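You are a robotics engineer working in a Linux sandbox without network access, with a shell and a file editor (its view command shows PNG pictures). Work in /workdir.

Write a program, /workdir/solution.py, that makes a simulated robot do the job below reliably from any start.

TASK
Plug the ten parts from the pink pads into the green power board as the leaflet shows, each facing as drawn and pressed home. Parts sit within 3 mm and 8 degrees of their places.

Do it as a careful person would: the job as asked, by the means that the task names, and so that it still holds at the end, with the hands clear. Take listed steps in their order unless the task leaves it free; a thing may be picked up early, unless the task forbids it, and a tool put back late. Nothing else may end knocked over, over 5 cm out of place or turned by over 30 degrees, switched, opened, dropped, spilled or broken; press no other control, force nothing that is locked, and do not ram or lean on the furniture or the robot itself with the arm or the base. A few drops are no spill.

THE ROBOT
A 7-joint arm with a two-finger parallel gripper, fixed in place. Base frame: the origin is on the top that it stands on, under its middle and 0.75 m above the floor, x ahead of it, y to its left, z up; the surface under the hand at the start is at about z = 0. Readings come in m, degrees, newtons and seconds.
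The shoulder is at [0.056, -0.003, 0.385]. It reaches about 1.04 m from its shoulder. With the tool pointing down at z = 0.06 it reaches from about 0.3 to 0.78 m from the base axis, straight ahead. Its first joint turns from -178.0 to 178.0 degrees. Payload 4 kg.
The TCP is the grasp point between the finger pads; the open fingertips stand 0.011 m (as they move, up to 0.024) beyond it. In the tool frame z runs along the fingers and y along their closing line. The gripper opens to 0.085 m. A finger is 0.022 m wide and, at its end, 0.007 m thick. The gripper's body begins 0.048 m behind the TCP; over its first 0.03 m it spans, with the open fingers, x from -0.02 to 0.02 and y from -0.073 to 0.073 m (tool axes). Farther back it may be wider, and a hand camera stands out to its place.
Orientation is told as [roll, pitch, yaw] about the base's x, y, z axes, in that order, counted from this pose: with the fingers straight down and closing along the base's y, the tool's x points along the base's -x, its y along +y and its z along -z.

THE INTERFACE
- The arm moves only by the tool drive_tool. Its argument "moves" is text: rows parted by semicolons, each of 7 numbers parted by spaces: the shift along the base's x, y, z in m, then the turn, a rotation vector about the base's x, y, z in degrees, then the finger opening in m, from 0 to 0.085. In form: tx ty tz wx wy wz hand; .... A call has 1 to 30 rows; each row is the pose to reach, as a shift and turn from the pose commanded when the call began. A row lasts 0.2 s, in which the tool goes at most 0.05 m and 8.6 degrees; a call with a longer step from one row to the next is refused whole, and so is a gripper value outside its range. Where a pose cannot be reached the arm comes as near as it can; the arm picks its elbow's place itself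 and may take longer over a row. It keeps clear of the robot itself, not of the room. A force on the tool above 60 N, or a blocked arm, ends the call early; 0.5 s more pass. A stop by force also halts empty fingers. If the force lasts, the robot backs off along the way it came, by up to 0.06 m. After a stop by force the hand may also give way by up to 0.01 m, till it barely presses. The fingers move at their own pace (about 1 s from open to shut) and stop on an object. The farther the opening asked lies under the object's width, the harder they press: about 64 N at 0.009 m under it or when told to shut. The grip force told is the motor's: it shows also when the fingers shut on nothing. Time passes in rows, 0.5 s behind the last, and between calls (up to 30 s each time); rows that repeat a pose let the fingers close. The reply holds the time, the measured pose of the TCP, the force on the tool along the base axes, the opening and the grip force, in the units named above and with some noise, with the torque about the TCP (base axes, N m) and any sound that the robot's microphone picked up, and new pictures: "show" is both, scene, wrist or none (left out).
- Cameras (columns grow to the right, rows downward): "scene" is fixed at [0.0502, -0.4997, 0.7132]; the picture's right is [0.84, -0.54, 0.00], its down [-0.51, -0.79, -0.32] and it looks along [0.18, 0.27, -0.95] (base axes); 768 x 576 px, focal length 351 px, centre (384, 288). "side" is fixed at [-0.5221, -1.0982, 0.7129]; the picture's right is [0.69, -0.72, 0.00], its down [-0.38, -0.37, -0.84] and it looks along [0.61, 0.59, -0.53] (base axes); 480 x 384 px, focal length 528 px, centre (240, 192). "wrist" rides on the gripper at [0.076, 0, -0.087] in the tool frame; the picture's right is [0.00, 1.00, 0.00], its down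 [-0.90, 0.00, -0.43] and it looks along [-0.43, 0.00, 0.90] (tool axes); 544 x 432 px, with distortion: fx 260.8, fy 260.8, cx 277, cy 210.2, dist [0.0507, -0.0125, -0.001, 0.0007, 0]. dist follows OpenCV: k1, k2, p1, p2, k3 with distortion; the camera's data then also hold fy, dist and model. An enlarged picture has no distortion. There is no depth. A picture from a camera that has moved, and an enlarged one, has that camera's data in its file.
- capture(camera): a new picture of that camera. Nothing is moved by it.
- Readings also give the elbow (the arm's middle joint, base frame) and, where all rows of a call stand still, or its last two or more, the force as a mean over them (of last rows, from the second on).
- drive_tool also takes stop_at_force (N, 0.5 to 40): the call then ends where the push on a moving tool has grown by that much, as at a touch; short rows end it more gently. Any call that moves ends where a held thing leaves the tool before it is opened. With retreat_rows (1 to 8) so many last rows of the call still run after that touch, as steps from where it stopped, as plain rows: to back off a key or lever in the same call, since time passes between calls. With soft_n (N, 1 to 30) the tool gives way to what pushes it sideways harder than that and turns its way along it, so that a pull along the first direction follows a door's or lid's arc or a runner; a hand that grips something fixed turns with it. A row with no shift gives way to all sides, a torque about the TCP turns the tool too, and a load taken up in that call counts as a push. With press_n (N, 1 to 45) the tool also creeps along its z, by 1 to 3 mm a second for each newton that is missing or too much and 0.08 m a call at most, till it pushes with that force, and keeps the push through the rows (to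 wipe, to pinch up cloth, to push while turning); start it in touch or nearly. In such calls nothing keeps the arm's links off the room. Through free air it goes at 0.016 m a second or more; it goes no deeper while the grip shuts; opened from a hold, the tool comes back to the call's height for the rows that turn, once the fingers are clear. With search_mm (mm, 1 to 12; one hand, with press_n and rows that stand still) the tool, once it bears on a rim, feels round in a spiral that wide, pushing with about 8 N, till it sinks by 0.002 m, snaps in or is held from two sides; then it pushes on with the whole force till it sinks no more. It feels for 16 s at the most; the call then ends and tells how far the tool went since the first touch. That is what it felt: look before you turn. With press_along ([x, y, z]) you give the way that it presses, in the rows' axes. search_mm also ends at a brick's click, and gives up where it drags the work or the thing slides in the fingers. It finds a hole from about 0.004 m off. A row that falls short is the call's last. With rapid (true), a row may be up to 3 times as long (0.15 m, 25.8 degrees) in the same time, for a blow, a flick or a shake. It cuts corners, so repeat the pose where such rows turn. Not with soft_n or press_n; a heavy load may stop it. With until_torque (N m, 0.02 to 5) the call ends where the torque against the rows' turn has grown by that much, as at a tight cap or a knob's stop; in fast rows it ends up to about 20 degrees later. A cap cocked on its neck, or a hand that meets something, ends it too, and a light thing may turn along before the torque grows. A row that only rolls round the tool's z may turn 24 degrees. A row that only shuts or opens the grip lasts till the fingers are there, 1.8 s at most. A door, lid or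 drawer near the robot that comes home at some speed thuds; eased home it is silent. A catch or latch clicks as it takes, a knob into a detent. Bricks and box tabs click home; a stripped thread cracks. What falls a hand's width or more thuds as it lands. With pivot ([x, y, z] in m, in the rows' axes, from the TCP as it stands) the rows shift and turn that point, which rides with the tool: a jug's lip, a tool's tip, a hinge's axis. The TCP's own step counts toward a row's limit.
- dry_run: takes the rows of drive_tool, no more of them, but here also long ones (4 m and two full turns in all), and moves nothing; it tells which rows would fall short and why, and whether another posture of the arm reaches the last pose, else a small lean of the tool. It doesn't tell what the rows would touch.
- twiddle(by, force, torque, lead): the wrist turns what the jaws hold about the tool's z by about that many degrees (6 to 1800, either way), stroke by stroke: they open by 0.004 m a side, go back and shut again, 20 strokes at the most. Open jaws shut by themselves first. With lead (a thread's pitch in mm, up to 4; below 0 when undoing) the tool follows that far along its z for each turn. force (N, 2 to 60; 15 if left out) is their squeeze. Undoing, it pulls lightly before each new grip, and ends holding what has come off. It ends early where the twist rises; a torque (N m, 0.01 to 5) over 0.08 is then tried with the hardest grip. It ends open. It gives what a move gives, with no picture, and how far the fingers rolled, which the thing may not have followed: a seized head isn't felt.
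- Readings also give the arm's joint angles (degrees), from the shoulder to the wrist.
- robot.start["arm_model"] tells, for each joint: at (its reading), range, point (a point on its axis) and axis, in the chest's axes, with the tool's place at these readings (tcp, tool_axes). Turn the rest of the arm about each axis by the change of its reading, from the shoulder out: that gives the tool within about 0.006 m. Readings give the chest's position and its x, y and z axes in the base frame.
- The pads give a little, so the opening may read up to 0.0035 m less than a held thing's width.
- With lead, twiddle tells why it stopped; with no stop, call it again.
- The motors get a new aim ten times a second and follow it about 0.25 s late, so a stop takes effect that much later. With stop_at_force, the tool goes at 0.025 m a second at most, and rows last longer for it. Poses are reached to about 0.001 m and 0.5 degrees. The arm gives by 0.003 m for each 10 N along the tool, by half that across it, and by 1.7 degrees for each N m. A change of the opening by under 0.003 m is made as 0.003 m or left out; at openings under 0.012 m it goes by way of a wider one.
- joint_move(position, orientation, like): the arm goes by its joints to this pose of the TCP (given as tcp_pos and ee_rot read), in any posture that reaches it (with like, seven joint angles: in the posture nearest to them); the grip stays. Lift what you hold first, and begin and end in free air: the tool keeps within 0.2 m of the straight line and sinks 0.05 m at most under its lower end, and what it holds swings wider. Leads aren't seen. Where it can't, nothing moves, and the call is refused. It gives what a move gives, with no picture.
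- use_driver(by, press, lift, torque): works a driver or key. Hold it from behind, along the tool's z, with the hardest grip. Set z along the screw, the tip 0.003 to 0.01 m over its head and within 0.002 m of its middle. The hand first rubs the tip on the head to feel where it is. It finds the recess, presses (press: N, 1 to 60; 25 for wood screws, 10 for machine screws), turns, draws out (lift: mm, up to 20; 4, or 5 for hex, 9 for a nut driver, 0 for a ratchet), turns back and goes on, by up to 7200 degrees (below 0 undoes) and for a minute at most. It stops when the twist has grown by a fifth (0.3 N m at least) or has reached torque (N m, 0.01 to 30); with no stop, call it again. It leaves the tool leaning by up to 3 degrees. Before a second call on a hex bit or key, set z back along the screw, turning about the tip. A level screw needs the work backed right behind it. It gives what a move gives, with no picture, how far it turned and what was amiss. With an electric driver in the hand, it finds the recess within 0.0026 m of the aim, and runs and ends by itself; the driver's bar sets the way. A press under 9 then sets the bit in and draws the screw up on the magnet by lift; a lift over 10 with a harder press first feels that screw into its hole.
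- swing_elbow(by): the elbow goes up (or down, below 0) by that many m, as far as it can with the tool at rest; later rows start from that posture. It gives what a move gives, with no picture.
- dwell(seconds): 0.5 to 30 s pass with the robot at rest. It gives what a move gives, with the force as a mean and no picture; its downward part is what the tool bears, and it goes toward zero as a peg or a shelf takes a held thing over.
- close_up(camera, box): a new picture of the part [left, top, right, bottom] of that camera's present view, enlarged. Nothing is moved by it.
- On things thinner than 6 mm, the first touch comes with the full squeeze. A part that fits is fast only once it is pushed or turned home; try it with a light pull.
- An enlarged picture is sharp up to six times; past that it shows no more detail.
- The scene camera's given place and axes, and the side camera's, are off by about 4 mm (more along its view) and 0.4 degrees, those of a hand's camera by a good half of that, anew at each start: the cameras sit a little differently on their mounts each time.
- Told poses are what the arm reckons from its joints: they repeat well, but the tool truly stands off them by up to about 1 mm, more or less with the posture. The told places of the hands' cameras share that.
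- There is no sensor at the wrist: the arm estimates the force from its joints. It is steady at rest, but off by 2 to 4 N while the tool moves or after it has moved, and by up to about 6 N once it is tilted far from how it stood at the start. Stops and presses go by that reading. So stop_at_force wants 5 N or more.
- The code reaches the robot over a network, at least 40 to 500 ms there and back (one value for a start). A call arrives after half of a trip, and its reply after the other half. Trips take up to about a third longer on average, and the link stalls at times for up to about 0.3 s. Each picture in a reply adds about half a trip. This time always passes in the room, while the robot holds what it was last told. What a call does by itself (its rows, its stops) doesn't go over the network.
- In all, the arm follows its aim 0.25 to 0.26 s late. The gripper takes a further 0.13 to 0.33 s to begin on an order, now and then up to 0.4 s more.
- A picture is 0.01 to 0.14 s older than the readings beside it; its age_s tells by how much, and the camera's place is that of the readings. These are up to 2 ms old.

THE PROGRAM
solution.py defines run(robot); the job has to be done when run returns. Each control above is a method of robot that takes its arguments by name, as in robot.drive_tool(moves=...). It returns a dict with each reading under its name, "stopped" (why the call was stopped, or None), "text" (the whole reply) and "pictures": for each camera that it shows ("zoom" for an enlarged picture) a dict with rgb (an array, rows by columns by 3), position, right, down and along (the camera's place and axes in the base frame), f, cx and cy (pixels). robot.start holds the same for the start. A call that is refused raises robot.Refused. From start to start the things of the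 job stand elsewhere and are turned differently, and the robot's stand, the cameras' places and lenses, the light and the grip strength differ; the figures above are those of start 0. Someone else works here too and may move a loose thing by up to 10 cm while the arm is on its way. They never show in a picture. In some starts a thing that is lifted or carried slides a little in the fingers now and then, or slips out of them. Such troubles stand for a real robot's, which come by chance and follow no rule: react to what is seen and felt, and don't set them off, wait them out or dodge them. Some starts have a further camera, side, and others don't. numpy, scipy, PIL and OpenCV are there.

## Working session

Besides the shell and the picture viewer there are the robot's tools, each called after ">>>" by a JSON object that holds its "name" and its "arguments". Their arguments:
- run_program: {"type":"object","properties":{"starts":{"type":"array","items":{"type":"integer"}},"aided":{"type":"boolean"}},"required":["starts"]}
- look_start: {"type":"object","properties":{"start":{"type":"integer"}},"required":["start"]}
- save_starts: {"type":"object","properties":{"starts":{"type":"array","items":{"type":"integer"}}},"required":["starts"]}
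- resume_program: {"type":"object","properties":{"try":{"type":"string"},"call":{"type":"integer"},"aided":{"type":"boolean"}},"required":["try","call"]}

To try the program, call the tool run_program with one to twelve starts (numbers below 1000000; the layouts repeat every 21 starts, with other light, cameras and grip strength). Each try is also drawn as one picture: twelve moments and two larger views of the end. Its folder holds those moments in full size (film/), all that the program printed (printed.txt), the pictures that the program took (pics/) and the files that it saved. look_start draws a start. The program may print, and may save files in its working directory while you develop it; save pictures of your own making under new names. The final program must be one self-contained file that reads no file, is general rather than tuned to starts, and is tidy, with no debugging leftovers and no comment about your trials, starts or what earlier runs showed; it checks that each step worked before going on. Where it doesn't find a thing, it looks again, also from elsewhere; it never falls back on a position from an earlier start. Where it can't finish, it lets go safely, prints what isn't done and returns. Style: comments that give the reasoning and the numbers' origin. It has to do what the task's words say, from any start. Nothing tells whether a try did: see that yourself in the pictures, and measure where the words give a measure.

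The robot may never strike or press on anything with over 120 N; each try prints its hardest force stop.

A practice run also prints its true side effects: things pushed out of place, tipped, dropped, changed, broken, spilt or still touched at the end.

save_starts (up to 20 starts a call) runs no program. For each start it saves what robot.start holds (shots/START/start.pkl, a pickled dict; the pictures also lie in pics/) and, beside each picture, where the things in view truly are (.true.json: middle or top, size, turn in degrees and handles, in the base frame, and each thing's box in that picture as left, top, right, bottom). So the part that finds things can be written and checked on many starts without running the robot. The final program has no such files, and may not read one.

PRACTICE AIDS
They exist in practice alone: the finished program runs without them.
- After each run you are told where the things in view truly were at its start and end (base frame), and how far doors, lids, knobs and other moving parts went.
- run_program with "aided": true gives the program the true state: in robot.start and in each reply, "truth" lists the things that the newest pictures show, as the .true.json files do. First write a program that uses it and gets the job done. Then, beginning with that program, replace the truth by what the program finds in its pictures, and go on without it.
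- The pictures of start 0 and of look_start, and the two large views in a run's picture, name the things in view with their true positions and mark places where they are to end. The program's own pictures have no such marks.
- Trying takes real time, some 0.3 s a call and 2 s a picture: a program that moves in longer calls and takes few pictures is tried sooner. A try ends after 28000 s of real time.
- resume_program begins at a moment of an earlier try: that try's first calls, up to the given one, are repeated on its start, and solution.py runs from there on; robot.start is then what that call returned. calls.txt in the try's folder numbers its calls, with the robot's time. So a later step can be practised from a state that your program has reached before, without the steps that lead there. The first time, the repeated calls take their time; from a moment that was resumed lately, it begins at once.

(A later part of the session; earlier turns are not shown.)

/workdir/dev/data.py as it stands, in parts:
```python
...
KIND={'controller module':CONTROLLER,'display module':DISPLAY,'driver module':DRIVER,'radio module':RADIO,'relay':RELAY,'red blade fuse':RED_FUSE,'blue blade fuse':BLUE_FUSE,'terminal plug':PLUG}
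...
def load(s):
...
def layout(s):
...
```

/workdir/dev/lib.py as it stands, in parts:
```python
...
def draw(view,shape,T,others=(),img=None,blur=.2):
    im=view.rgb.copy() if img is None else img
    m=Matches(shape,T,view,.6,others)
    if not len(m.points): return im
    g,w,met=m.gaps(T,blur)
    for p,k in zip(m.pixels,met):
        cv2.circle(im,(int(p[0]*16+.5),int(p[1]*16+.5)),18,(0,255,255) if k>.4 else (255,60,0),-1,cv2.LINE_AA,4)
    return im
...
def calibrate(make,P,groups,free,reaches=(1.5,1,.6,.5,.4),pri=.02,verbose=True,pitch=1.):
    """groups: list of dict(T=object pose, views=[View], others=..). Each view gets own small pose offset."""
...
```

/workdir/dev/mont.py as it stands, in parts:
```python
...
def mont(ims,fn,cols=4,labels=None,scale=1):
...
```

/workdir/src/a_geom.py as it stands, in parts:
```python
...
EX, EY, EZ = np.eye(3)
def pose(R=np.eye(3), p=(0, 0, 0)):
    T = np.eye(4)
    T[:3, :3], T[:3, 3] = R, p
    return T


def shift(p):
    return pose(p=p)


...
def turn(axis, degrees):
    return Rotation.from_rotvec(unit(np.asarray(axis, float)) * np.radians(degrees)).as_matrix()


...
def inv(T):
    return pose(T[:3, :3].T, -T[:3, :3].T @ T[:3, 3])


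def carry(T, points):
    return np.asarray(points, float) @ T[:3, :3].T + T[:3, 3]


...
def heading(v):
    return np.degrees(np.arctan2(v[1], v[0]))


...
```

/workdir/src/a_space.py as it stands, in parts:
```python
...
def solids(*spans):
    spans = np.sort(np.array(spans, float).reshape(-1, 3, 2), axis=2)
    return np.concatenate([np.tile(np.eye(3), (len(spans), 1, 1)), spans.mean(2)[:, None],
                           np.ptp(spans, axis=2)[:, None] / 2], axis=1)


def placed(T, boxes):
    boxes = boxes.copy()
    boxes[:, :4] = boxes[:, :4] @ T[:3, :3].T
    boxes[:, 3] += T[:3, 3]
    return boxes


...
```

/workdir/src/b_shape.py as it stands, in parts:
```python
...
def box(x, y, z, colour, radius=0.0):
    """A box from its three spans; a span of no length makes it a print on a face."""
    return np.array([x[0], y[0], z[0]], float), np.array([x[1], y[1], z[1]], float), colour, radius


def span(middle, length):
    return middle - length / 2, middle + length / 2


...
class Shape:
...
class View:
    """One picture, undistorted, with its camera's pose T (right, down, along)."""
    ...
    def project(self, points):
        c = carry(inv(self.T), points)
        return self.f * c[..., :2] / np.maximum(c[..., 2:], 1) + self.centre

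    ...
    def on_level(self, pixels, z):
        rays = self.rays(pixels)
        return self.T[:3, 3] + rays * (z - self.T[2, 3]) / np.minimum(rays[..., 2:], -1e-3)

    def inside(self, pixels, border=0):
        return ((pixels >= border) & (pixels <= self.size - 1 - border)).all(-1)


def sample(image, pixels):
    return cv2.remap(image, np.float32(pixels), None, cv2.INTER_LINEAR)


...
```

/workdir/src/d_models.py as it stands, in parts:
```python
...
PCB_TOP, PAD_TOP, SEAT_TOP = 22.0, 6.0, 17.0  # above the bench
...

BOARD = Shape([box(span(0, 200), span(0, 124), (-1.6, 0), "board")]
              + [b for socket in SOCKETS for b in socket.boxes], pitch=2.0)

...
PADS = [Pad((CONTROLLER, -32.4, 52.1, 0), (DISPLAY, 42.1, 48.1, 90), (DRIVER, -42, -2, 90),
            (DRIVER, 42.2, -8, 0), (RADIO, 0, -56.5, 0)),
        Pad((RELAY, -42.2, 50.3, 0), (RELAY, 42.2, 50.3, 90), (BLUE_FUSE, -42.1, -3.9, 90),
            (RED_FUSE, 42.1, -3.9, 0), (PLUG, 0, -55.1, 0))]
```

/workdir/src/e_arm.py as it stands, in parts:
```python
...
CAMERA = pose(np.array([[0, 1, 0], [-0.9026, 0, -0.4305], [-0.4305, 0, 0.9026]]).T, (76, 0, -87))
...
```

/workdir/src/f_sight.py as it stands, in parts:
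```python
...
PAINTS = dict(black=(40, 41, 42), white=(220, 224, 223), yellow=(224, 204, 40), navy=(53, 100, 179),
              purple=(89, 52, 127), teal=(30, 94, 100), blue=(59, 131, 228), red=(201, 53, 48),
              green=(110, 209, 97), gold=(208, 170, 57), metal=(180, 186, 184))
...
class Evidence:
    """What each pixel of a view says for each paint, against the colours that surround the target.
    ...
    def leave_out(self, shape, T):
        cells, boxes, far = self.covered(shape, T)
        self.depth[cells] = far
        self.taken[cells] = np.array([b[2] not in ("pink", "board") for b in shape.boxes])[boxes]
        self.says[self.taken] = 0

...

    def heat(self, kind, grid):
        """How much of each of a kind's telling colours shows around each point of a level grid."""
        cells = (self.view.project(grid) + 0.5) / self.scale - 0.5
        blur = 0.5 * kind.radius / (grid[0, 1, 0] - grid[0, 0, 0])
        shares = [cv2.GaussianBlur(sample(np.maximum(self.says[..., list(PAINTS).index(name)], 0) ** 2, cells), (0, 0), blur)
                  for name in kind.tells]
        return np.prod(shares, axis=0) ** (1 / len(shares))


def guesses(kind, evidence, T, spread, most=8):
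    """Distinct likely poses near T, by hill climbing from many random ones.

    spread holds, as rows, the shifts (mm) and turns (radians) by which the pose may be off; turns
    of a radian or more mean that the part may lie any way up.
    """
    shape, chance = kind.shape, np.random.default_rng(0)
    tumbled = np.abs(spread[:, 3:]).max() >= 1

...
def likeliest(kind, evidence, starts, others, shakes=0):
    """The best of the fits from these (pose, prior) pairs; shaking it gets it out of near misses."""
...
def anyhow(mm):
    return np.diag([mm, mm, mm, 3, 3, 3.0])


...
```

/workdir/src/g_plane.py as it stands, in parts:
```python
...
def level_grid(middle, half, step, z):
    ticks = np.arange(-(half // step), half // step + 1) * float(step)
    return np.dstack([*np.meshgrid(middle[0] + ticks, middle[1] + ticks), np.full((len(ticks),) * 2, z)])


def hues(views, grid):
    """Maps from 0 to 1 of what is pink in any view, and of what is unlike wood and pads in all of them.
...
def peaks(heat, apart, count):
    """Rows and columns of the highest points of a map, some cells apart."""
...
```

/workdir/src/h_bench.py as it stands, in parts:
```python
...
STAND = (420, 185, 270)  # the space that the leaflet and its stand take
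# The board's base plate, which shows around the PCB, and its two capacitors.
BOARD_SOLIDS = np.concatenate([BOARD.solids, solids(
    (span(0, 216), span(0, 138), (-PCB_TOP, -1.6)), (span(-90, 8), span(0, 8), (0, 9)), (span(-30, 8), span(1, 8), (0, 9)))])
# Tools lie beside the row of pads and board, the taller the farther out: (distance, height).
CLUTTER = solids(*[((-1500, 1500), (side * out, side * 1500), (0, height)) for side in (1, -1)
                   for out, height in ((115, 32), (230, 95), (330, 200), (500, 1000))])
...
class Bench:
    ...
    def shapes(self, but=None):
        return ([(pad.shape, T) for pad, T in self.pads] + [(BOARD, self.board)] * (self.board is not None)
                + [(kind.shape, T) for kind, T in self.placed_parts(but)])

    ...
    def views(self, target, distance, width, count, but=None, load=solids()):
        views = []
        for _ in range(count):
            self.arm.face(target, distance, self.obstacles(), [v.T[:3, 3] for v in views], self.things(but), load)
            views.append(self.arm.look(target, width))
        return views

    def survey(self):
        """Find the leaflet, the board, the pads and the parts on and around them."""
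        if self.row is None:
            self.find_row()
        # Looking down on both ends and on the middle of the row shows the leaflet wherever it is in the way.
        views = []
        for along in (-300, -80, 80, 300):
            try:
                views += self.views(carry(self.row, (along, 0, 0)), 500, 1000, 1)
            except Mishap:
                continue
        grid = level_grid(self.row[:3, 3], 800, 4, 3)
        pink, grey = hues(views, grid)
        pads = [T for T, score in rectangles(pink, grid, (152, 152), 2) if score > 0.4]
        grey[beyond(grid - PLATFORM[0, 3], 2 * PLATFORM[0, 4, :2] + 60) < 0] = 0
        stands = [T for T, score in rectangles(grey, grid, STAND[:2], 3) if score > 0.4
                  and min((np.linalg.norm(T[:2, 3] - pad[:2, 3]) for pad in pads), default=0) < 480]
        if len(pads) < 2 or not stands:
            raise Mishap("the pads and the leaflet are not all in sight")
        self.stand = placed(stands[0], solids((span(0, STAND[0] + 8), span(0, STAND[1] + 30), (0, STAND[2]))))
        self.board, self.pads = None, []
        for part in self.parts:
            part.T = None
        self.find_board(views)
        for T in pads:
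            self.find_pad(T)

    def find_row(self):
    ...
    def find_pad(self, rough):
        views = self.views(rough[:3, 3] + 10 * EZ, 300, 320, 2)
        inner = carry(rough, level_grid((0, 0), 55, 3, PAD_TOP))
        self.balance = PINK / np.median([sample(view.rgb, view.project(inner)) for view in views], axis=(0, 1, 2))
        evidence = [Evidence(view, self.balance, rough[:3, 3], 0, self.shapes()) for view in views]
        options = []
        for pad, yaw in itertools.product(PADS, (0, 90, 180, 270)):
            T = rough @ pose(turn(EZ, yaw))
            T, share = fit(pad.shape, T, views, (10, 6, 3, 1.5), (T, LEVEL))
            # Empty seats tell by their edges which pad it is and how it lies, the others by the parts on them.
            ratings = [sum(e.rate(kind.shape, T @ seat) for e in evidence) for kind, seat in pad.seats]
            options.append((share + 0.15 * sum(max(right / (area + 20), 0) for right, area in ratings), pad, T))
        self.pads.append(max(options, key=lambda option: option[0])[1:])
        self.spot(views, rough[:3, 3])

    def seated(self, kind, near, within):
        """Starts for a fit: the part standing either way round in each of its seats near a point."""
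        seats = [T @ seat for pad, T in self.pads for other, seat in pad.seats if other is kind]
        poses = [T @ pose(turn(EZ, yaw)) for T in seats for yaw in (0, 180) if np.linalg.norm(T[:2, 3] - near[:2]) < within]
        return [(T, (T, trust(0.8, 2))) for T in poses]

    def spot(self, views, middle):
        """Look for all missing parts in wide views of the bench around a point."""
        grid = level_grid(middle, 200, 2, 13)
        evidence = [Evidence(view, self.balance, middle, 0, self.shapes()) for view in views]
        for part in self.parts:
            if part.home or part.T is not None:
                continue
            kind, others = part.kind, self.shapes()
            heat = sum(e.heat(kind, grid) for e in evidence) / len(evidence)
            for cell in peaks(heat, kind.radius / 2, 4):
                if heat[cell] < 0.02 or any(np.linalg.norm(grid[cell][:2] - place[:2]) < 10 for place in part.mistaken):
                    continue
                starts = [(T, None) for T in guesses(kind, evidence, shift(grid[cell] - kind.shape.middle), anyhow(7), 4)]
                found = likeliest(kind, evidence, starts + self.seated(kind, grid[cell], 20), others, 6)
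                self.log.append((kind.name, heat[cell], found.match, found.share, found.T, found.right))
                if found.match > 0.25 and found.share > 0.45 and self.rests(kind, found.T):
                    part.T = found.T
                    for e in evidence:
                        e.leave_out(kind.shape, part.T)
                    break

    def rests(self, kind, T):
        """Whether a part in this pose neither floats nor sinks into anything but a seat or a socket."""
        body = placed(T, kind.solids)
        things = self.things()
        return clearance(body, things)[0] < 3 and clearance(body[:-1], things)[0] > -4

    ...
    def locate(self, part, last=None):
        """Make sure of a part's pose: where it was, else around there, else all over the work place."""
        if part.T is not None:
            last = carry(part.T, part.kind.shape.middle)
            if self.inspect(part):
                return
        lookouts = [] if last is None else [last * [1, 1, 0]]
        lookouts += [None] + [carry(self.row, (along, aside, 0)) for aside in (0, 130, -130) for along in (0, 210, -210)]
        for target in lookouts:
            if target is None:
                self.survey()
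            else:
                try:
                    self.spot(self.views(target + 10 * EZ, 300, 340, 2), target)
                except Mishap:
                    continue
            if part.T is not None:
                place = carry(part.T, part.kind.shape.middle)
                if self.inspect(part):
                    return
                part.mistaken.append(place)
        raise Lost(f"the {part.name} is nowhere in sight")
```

>>> {"name": "run_program", "arguments": {"starts": [6,7,18]}}

```text
start 6: the program ran to its end; ended at 57 s after 31 calls; force stops 0; side effects: none; picture: runs/014_start6/film.png
truly, at the start (base frame, m): power board middle [0.05, -0.43, 0.016], turned -90.0 degrees; controller module middle [0.081, -0.174, 0.018], turned -87.0 degrees; display module middle [0.119, -0.264, 0.01], turned -106.0 degrees; driver module middle [0.026, -0.168, 0.022], turned 3.0 degrees; driver module middle [0.025, -0.252, 0.022], turned -87.0 degrees; radio module middle [-0.026, -0.213, 0.03], turned -87.0 degrees; relay middle [0.037, -0.571, 0.014], turned -5.0 degrees; relay middle [0.095, -0.687, 0.025], turned 0.0 degrees; red blade fuse middle [0.041, -0.687, 0.02], turned -90.0 degrees; blue blade fuse middle [0.15, -0.714, 0.002], turned -74.0 degrees; terminal plug middle [0.037, -0.732, 0.007], turned 179.0 degrees; fume extractor switch middle [0.52, -0.495, 0.149], turned to -10.0 degrees (shut -10.0, open 10.0); soldering station switch middle [0.458, -0.19, 0.091], turned to -10.0 degrees (shut -10.0, open 10.0); soldering iron middle [0.404, -0.31, 0.036], turned 0.0 degrees; extractor rotor middle [0.513, -0.45, 0.074], turned to 0.0 degrees (shut 0.0, open 360.0); fume extractor middle [0.52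, -0.45, 0.073], turned -90.0 degrees
truly, at the end (base frame, m): power board middle [0.05, -0.43, 0.016], turned -90.0 degrees; controller module middle [0.081, -0.174, 0.018], turned -87.0 degrees; display module middle [0.119, -0.264, 0.01], turned -106.0 degrees; driver module middle [0.026, -0.168, 0.022], turned 3.0 degrees; driver module middle [0.025, -0.252, 0.022], turned -87.0 degrees; radio module middle [-0.026, -0.213, 0.03], turned -87.0 degrees; relay middle [0.037, -0.571, 0.014], turned -5.0 degrees; relay middle [0.095, -0.687, 0.025], turned 0.0 degrees; red blade fuse middle [0.041, -0.687, 0.02], turned -90.0 degrees; blue blade fuse middle [0.15, -0.714, 0.002], turned -74.0 degrees; terminal plug middle [0.037, -0.732, 0.007], turned 179.0 degrees; module pad middle [0.031, -0.21, 0.011], turned -87.0 degrees; pin header offcut middle [0.176, -0.361, 0.001], turned -110.0 degrees; solder reel middle [0.215, -0.325, 0.011], turned -90.0 degrees; yellow wire offcut middle [0.212, -0.212, 0.001]; red wire offcut middle [0.206, -0.178, 0.001]
truly, parts that move: fume extractor switch turns from -10 (shut) to 10 (open) degrees: -10 at the start, -10 to -10 on the way, -10 at the end; soldering station switch turns from -10 (shut) to 10 (open) degrees: -10 at the start, -10 to -10 on the way, -10 at the end; extractor rotor turns from 0 (shut) to 360 (open) degrees: 0 at the start, 0 to 0 on the way, 0 at the end; brass wool slides from 0 (shut) to 12 (open) mm: -0 at the start, -0 to -0 on the way, -0 at the end
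13 views; missing [] 68

start 7: the program ran to its end; ended at 74 s after 32 calls; force stops 0; side effects: none; picture: runs/014_start7/film.png
truly, at the start (base frame, m): power board middle [0.337, -0.287, 0.016], turned -48.0 degrees; controller module middle [0.197, -0.06, 0.018], turned -45.0 degrees; display module middle [0.249, -0.143, 0.015], turned -138.0 degrees; driver module middle [0.153, -0.092, 0.022], turned 45.0 degrees; driver module middle [0.284, -0.111, 0.014], turned 46.0 degrees; radio module middle [0.144, -0.16, 0.03], turned -45.0 degrees; relay middle [0.534, -0.342, 0.011], turned 94.0 degrees; relay middle [0.553, -0.419, 0.025], turned 45.0 degrees; red blade fuse middle [0.515, -0.457, 0.02], turned -45.0 degrees; blue blade fuse middle [0.612, -0.428, 0.002], turned -57.0 degrees; terminal plug middle [0.424, -0.455, 0.013], turned 164.0 degrees; fume extractor switch middle [0.718, 0.017, 0.149], turned to -10.0 degrees (shut -10.0, open 10.0); soldering iron middle [0.505, 0.066, 0.036], turned 45.0 degrees; brass wool middle [0.509, -0.042, 0.022], slid to -0.0 (shut 0.0, open 0.012); soldering station switch middle [0.458, 0.189, 0.091], turned to -10.0 degrees (shut -10.0, open 10.0); extractor rotor middle [0.681, 0.045, 0.074], turned to 0.0 degrees (shut 0.0, open 360.0)
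truly, at the end (base frame, m): power board middle [0.337, -0.287, 0.016], turned -48.0 degrees; controller module middle [0.197, -0.06, 0.018], turned -45.0 degrees; display module middle [0.249, -0.143, 0.015], turned -138.0 degrees; driver module middle [0.153, -0.092, 0.022], turned 45.0 degrees; driver module middle [0.284, -0.111, 0.014], turned 46.0 degrees; radio module middle [0.144, -0.16, 0.03], turned -45.0 degrees; relay middle [0.534, -0.342, 0.011], turned 94.0 degrees; relay middle [0.553, -0.419, 0.025], turned 45.0 degrees; red blade fuse middle [0.515, -0.457, 0.02], turned -45.0 degrees; blue blade fuse middle [0.612, -0.428, 0.002], turned -57.0 degrees; terminal plug middle [0.424, -0.455, 0.013], turned 164.0 degrees; module pad middle [0.184, -0.12, 0.011], turned -45.0 degrees; pin header offcut middle [0.38, -0.13, 0.001], turned -65.0 degrees; red wire offcut middle [0.272, 0.02, 0.001]; yellow wire offcut middle [0.3, 0.0, 0.001]; solder reel middle [0.382, -0.078, 0.011], turned -45.0 degrees
truly, parts that move: fume extractor switch turns from -10 (shut) to 10 (open) degrees: -10 at the start, -10 to -10 on the way, -10 at the end; brass wool slides from 0 (shut) to 12 (open) mm: -0 at the start, -0 to -0 on the way, -0 at the end; soldering station switch turns from -10 (shut) to 10 (open) degrees: -10 at the start, -10 to -10 on the way, -10 at the end; extractor rotor turns from 0 (shut) to 360 (open) degrees: 0 at the start, 0 to 0 on the way, 0 at the end
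13 views; missing ['driver (DRIVE A)', 'driver (DRIVE B)', 'relay (RELAY 2)'] 87

start 18: the program ran to its end; ended at 65 s after 33 calls; force stops 0; side effects: none; picture: runs/014_start18/film.png
truly, at the start (base frame, m): power board middle [0.032, -0.408, 0.016], turned -177.0 degrees; controller module middle [0.1, -0.19, 0.018], turned -92.0 degrees; display module middle [0.093, -0.265, 0.018], turned -2.0 degrees; driver module middle [0.046, -0.179, 0.022], turned -2.0 degrees; driver module middle [0.037, -0.263, 0.022], turned -92.0 degrees; radio module middle [-0.01, -0.219, 0.03], turned -92.0 degrees; relay middle [0.07, -0.557, 0.009], turned -179.0 degrees; relay middle [0.112, -0.686, 0.025], turned -2.0 degrees; red blade fuse middle [0.058, -0.684, 0.02], turned -92.0 degrees; blue blade fuse middle [0.003, -0.673, 0.008], turned -50.0 degrees; terminal plug middle [0.009, -0.707, 0.013], turned 169.0 degrees; relay pad middle [0.064, -0.642, 0.009], turned -92.0 degrees; module pad middle [0.047, -0.221, 0.011], turned -92.0 degrees; lamp circuit board middle [0.225, -0.42, 0.011], turned -99.0 degrees; pliers middle [0.208, -0.583, 0.008], turned -73.0 degrees
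truly, at the end (base frame, m): power board middle [0.032, -0.408, 0.016], turned -177.0 degrees; controller module middle [0.1, -0.19, 0.018], turned -92.0 degrees; display module middle [0.093, -0.265, 0.018], turned -2.0 degrees; driver module middle [0.046, -0.179, 0.022], turned -2.0 degrees; driver module middle [0.037, -0.263, 0.022], turned -92.0 degrees; radio module middle [-0.01, -0.219, 0.03], turned -92.0 degrees; relay middle [0.07, -0.557, 0.009], turned -179.0 degrees; relay middle [0.112, -0.686, 0.025], turned -2.0 degrees; red blade fuse middle [0.058, -0.684, 0.02], turned -92.0 degrees; blue blade fuse middle [0.003, -0.673, 0.008], turned -50.0 degrees; terminal plug middle [0.009, -0.707, 0.013], turned 169.0 degrees; relay pad middle [0.064, -0.642, 0.009], turned -92.0 degrees; pliers middle [0.208, -0.583, 0.008], turned -73.0 degrees; cross screwdriver middle [0.205, -0.79, 0.015], turned -101.0 degrees; blue wire offcut middle [0.277, -0.683, 0.001]; lamp circuit board middle [0.225, -0.42, 0.011], turned -99.0 degrees
truly, parts that move: brass wool slides from 0 (shut) to 12 (open) mm: -0 at the start, -0 to -0 on the way, -0 at the end
13 views; missing ['red fuse (10 A)'] 77
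```

```bash
cd /workdir && cat > dev/a1.py <<'E'
exec(open('/workdir/dev/data.py').read())
NAME={v.name:k for k,v in KIND.items()}
def terr(s,kind,T):
    c=carry(T,kind.shape.middle); X=[x for x in layout(s) if x['name']==NAME[kind.name]]
    if not X: return 999,0
    x=min(X,key=lambda x:np.linalg.norm(np.array(x['centre'])*1e3-c)); return np.linalg.norm(np.array(x['centre'])*1e3-c),np.degrees(np.arccos(T[2,2]))-x['tilt']
if __name__=='__main__':
  ims=[]
  for d in sys.argv[1:]:
    s=int(d.split('start')[1]); D=pickle.load(open(d+'/log.pkl','rb')); V=[View(p) for p,_,_ in D['V']]
    print(s,'board',D['board'][:3,3],'%.1f'%heading(D['board'][:3,0]),'pads',[(i,T[:3,3].round(),round(heading(T[:3,0]))) for i,T in D['pads']],'mount',(inv(CAMERA)@D['cam'])[:3,3])
    K={k.name:k for k in KIND.values()}
    print('   ',' | '.join('%s h%.2f %.2f/%.2f e%.0f/%.0f'%(n[:3],h,m,sh,*terr(s,K[n],T)) for n,h,m,sh,T,r in D['log']))
    g=carry(D['row'],level_grid((0,0),640,2,3))[200:-200]; pink,grey=hues(V[:4],g)
    im=np.uint8(np.dstack([pink,grey,grey])*200); S=D['stand'][0]
    c=np.array([S[3]+a*S[4,0]*S[0]+b*S[4,1]*S[1] for a,b in((1,1),(1,-1),(-1,-1),(-1,1))]); c=carry(inv(D['row']),c)[:,:2]/2+[320,120]
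    cv2.polylines(im,[c.astype(np.int32)],True,(255,255,0),1); ims.append(im)
  mont(ims,'pics/m1.png',3)
E
python dev/a1.py runs/014_*
```

```text
18 board [  33.11 -407.61   22.  ] -176.6 pads [(0, array([  47., -220.,   -0.]), -92), (1, array([  65., -641.,   -1.]), -92)] mount [ 2.02  2.35 -3.78]
    con h0.10 0.69/0.57 e1/1 | dis h0.14 0.66/0.70 e2/2 | dri h0.10 0.58/0.54 e1/3 | dri h0.07 0.43/0.46 e1/2 | rad h0.28 0.22/0.44 e30/7 | rad h0.14 0.24/0.31 e47/-0 | rad h0.14 0.67/0.64 e1/-1 | rel h0.08 0.20/0.26 e258/36 | rel h0.04 0.47/0.13 e480/6 | rel h0.03 0.40/0.51 e246/-7 | rel h0.02 0.10/0.34 e272/27 | rel h0.08 0.20/0.26 e258/36 | rel h0.04 0.47/0.13 e480/6 | rel h0.03 0.40/0.51 e246/-7 | rel h0.02 0.10/0.34 e272/27 | red h0.04 -0.12/0.53 e419/95 | rel h0.15 0.47/0.61 e2/2 | rel h0.11 0.38/0.66 e2/0 | blu h0.42 0.74/0.55 e2/4 | red h0.53 0.65/0.37 e190/90 | red h0.45 0.60/0.39 e193/90 | red h0.44 0.64/0.37 e192/90 | red h0.41 0.55/0.29 e177/103 | ter h0.66 0.74/0.74 e1/1
6 board [  50.23 -429.91   22.  ] -90.1 pads [(1, array([  45., -646.,   -1.]), -90), (0, array([  31., -209.,   -1.]), -87)] mount [0.44 1.92 1.56]
    rad h0.03 -0.04/0.11 e319/51 | rel h0.18 0.50/0.36 e46/11 | rel h0.16 0.50/0.32 e60/-8 | rel h0.15 0.45/0.29 e45/34 | rel h0.14 0.49/0.51 e1/1 | rel h0.18 0.50/0.36 e46/11 | rel h0.16 0.50/0.32 e60/-8 | rel h0.12 0.41/0.27 e41/35 | rel h0.12 0.29/0.62 e2/0 | blu h0.38 0.69/0.48 e2/5 | red h0.29 0.70/0.59 e1/2 | ter h0.62 0.64/0.65 e0/2 | con h0.12 0.85/0.64 e0/1 | dis h0.08 0.57/0.51 e2/-3 | dri h0.09 0.70/0.49 e1/2 | dri h0.07 0.54/0.46 e0/1 | rad h0.13 0.44/0.57 e2/-2
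7 board [ 337.   -287.19   22.  ] -47.5 pads [(1, array([ 488., -424.,   -1.]), -45), (0, array([ 184., -120.,   -1.]), -45)] mount [-0.46 -1.65 -1.37]
    rel h0.20 0.20/0.18 e136/-82 | rel h0.17 0.17/0.29 e133/-78 | rel h0.15 0.26/0.25 e165/-83 | rel h0.14 0.80/0.59 e1/-1 | rel h0.20 0.20/0.18 e136/-82 | rel h0.17 0.17/0.29 e133/-78 | rel h0.15 0.26/0.25 e165/-83 | rel h0.14 0.05/0.11 e134/-77 | blu h0.22 0.65/0.51 e8/36 | blu h0.10 0.65/0.51 e8/36 | blu h0.08 0.61/0.54 e3/1 | red h0.31 0.77/0.67 e1/1 | ter h0.56 0.57/0.44 e1/10 | ter h0.21 0.56/0.37 e1/16 | ter h0.20 0.56/0.37 e1/16 | ter h0.18 0.55/0.45 e1/7 | con h0.11 0.87/0.65 e1/1 | dis h0.12 0.76/0.62 e1/1 | dri h0.08 0.46/0.34 e1/2 | dri h0.06 0.52/0.41 e1/-3 | dri h0.02 0.46/0.34 e1/2 | dri h0.02 0.46/0.42 e2/-6 | dri h0.08 0.46/0.34 e1/2 | dri h0.06 0.52/0.41 e1/-3 | dri h0.02 0.46/0.34 e1/2 | dri h0.02 0.46/0.42 e2/-6 | rad h0.21 0.52/0.54 e1/-1 | rel h0.09 0.73/0.15 e575/21 | rel h0.07 0.68/0.12 e555/20 | rel h0.06 0.69/0.13 e554/-5 | rel h0.05 0.69/0.19 e574/38
```

View /workdir/pics/m1.png

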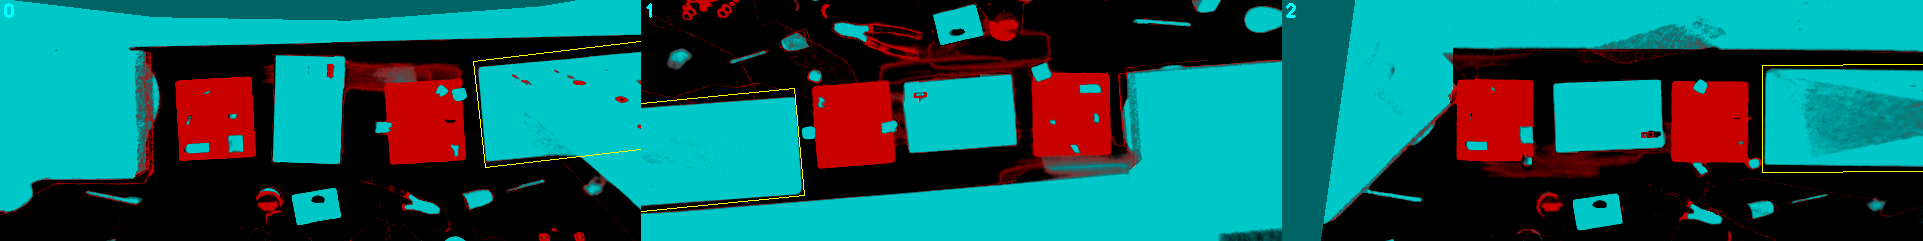

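```bash
cd /workdir && cat > dev/calb3.py <<'E'
exec(open('/workdir/dev/data.py').read())
G=[]
for s in (1,2,3,4,8,17):
    groups,tr,bal,B,o=load(s); G.append(dict(T=B,views=[V for (n,c),V in groups.items() if n=='board'][0]))
base=BOARD.boxes
for z0 in (-18,-13,-8):
    P=calibrate(lambda P:base+[box(span(0,P['l']),span(0,P['w']),(-22,P['z']),'black',.3)],dict(l=216,w=138,z=z0),[dict(g) for g in G],['l','w','z'],(3,2,1,.6),pitch=2.)
ims=[]
for g in G[1:4]:
    v=g['views'][1]; S=Shape(base+[box(span(0,P['l']),span(0,P['w']),(-22,P['z']),'black',.3)],4.); ims.append(draw(v,S,g['T']))
mont(ims,'pics/m1.png',3,None,1.15)
E
python dev/calb3.py
```

```text
l=215.60(2) w=137.64(0) z=-14.43(1)
l=215.60(2) w=137.64(0) z=-14.44(1)
l=215.62(2) w=137.62(0) z=-14.42(1)
```

View /workdir/pics/m1.png

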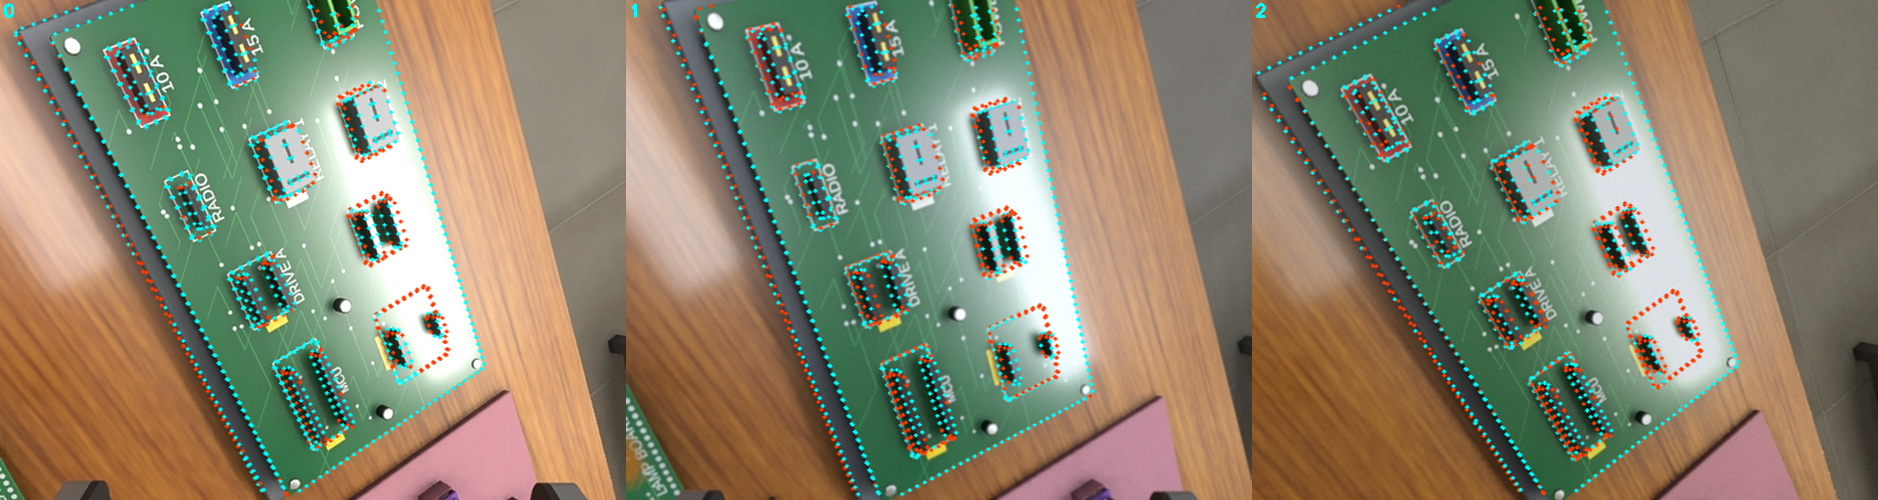

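```bash
cd /workdir && python - <<'E'
s=open('/workdir/src/d_models.py').read()
s=s.replace('''BOARD = Shape([box(span(0, 200), span(0, 124), (-1.6, 0), "board")]
''','''BOARD = Shape([box(span(0, 200), span(0, 124), (-1.6, 0), "board"),
               box(span(0, 215.6), span(0, 137.6), (-PCB_TOP, -14.4), "black", 0.3)]
''')
open('/workdir/src/d_models.py','w').write(s)
s=open('/workdir/src/f_sight.py').read()
a=s.index('    def heat('); b=s.index('def guesses')
s=s[:a]+'''    def heat(self, kind, grid):
        """How much more of each of a kind's telling colours shows at each point of a level grid than around it."""
        cells = (self.view.project(grid) + 0.5) / self.scale - 0.5
        blur = 0.5 * kind.radius / (grid[0, 1, 0] - grid[0, 0, 0])
        shares = []
        for name in kind.tells:
            shown = sample(np.maximum(self.says[..., list(PAINTS).index(name)], 0) ** 2, cells)
            shares.append(cv2.GaussianBlur(shown, (0, 0), blur) - 1.5 * cv2.GaussianBlur(shown, (0, 0), 3 * blur))
        return np.prod(np.maximum(shares, 0), axis=0) ** (1 / len(shares))


'''+s[b:]
open('/workdir/src/f_sight.py','w').write(s)
s=open('/workdir/src/h_bench.py').read()
s=s.replace('''# The board's base plate, which shows around the PCB, and its two capacitors.
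BOARD_SOLIDS = np.concatenate([BOARD.solids, solids(
    (span(0, 216), span(0, 138), (-PCB_TOP, -1.6)), (span(-90, 8), span(0, 8), (0, 9)), (span(-30, 8), span(1, 8), (0, 9)))])''',
'''# The board with the space under its PCB, and its two capacitors.
BOARD_SOLIDS = np.concatenate([BOARD.solids, solids(
    (span(0, 200), span(0, 124), (-PCB_TOP, 0)), (span(-90, 8), span(0, 8), (0, 9)), (span(-30, 8), span(1, 8), (0, 9)))])''')
s=s.replace('''        for T in pads:
            self.find_pad(T)
''','''        self.spot([view for T in pads for view in self.find_pad(T)])
''')
s=s.replace('''        self.spot(views, rough[:3, 3])
''','''        return views
''')
a=s.index('    def spot('); b=s.index('    def rests(')
s=s[:a]+'''    def spot(self, views):
        """Look for all missing parts in wide views: in their seats, and wherever their colours gather."""
        middles = [view.on_level(view.size / 2, 13) for view in views]
        grid = level_grid(np.mean(middles, axis=0), 200 + np.ptp(middles, axis=0).max() / 2, 2, 13)
        evidence = [Evidence(view, self.balance, middle, 0, self.shapes()) for view, middle in zip(views, middles)]
        for part in self.parts:
            if part.home or part.T is not None:
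                continue
            kind, others = part.kind, self.shapes()
            heat = sum(e.heat(kind, grid) for e in evidence)
            places = [grid[cell] for cell in peaks(heat, kind.radius * 0.6, 5) if heat[cell] > 0.2 * heat.max()]
            trials = [(T[:3, 3], [(T, prior)]) for T, prior in self.seated(kind, grid[0, 0], np.inf)]
            candidates = []
            for place, starts in trials + [(place, None) for place in places]:
                near = [e for e in evidence if e.view.inside(e.view.project(place))]
                if not near or any(np.linalg.norm(place[:2] - other[:2]) < 20 for other in part.mistaken):
                    continue
                starts = starts or [(T, None) for T in guesses(kind, near, shift(place - kind.shape.middle), anyhow(7), 4)]
                found = likeliest(kind, near, starts, others, 2)
                self.log.append((kind.name, len(near), found.match, found.share, found.T, found.right))
                # Real parts show at least 0.3 of each figure from this far, and mostly twice that.
                if min(found.match, found.share) > 0.2 and found.right > 40 and self.rests(kind, found.T):
                    candidates.append((0.5 * min(found.match, 0.6) + found.share, found.T))
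                    if candidates[-1][0] > 0.9:
                        break
            if candidates:
                part.T = max(candidates, key=lambda candidate: candidate[0])[1]
                for e in evidence:
                    e.leave_out(kind.shape, part.T)

'''+s[b:]
s=s.replace("self.spot(self.views(target + 10 * EZ, 300, 340, 2), target)","self.spot(self.views(target + 10 * EZ, 300, 340, 2))")
open('/workdir/src/h_bench.py','w').write(s)
E
cat > dev/a2.py <<'E'
exec(open('/workdir/dev/a1.py').read().split("if __name__")[0])
def bench_from(d):
    D=pickle.load(open(d+'/log.pkl','rb')); b=Bench(None); b.log=[]; b.board=D['board']; b.pads=[(PADS[i],T) for i,T in D['pads']]; b.stand=D['stand']; b.row=D['row']; b.balance=D['bal']; b.clutter=placed(b.row,CLUTTER)
    return b,[View(p) for p,_,_ in D['V']],D
if __name__=='__main__':
  for d in sys.argv[1:]:
    s=int(d.split('start')[1]); b,V,D=bench_from(d); t=time.time(); b.spot(V[9:13]); K={k.name:k for k in KIND.values()}
    print(s,'%.0fs'%(time.time()-t),' | '.join(p.kind.name[:3]+(' NONE' if p.T is None else ' e%.0f/%.0f'%terr(s,p.kind,p.T)+''.join(' %.2f/%.2f'%(m,sh) for n,h,m,sh,T,r in b.log if T is p.T)) for p in b.parts))
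    print('   false:',' | '.join('%s %.2f/%.2f r%.0f e%.0f'%(n[:3],m,sh,r,terr(s,K[n],T)[0]) for n,h,m,sh,T,r in b.log if min(m,sh)>.2 and r>40 and terr(s,K[n],T)[0]>8))
E
python dev/a2.py runs/014_*; python - <<'E'
exec(open('/workdir/dev/data.py').read())
out=[]
for s in range(40):
    st=pickle.load(open(f'/workdir/shots/{s}/start.pkl','rb')); v=View(st['pictures']['scene'])
    b=[x for x in layout(s) if x['name']=='power board'][0]; T=pose(turn(EZ,b['yaw']),np.r_[np.array(b['centre'][:2])*1e3,22])
    def redness(y):
        c=sample(v.rgb,v.project(carry(T,level_grid((78,y),16,1,0)))).astype(float); d=np.sort((c[...,0]-c[...,2]).ravel()); return d[:40].mean()+d[-40:].mean()
    out.append(round(redness(42)-redness(4)))
print(out)
E
```

```text
18 10s con e1/1 0.76/0.57 | dis e2/2 0.70/0.69 | dri e1/3 0.60/0.55 | dri e1/2 0.45/0.46 | rad e1/-1 0.67/0.64 | rel e2/0 0.38/0.66 | rel e2/2 0.46/0.61 | blu e2/3 0.74/0.56 | red e2/2 0.70/0.66 | ter e1/1 0.74/0.74
   false: rel 0.54/0.32 r88 e253 | rel 0.54/0.32 r88 e253
6 11s con e0/1 0.85/0.64 | dis e4/-10 0.53/0.47 | dri e1/8 0.66/0.51 | dri e0/1 0.54/0.46 | rad e2/-2 0.46/0.57 | rel e1/0 0.52/0.51 | rel e2/0 0.28/0.63 | blu e2/6 0.66/0.49 | red e1/2 0.70/0.59 | ter e0/2 0.64/0.65
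   false: rad 0.25/0.34 r112 e19 | rel 0.43/0.34 r99 e302 | rel 0.43/0.34 r99 e302 | red 0.47/0.50 r176 e183 | red 0.56/0.33 r137 e211 | red 0.45/0.25 r127 e178 | red 0.71/0.34 r185 e202
7 9s con e0/1 0.87/0.65 | dis e1/1 0.78/0.62 | dri e1/-8 0.49/0.44 | dri e2/0 0.38/0.37 | rad e1/-1 0.53/0.55 | rel e1/-1 0.72/0.59 | rel NONE | blu e8/1 0.56/0.55 | red e1/0 0.81/0.67 | ter e1/10 0.56/0.44
   false: rad 0.39/0.38 r152 e18 | rel 0.21/0.53 r58 e406 | blu 0.56/0.55 r137 e8
[50, 106, 19, 17, 116, 82, 59, 124, 97, 77, 94, 95, 89, 96, 107, 94, 79, 99, 25, 17, 43, 111, 53, 103, 97, 93, 84, 53, 92, 45, 123, 107, 99, 98, 60, 116, 105, 113, 33, 93]
```

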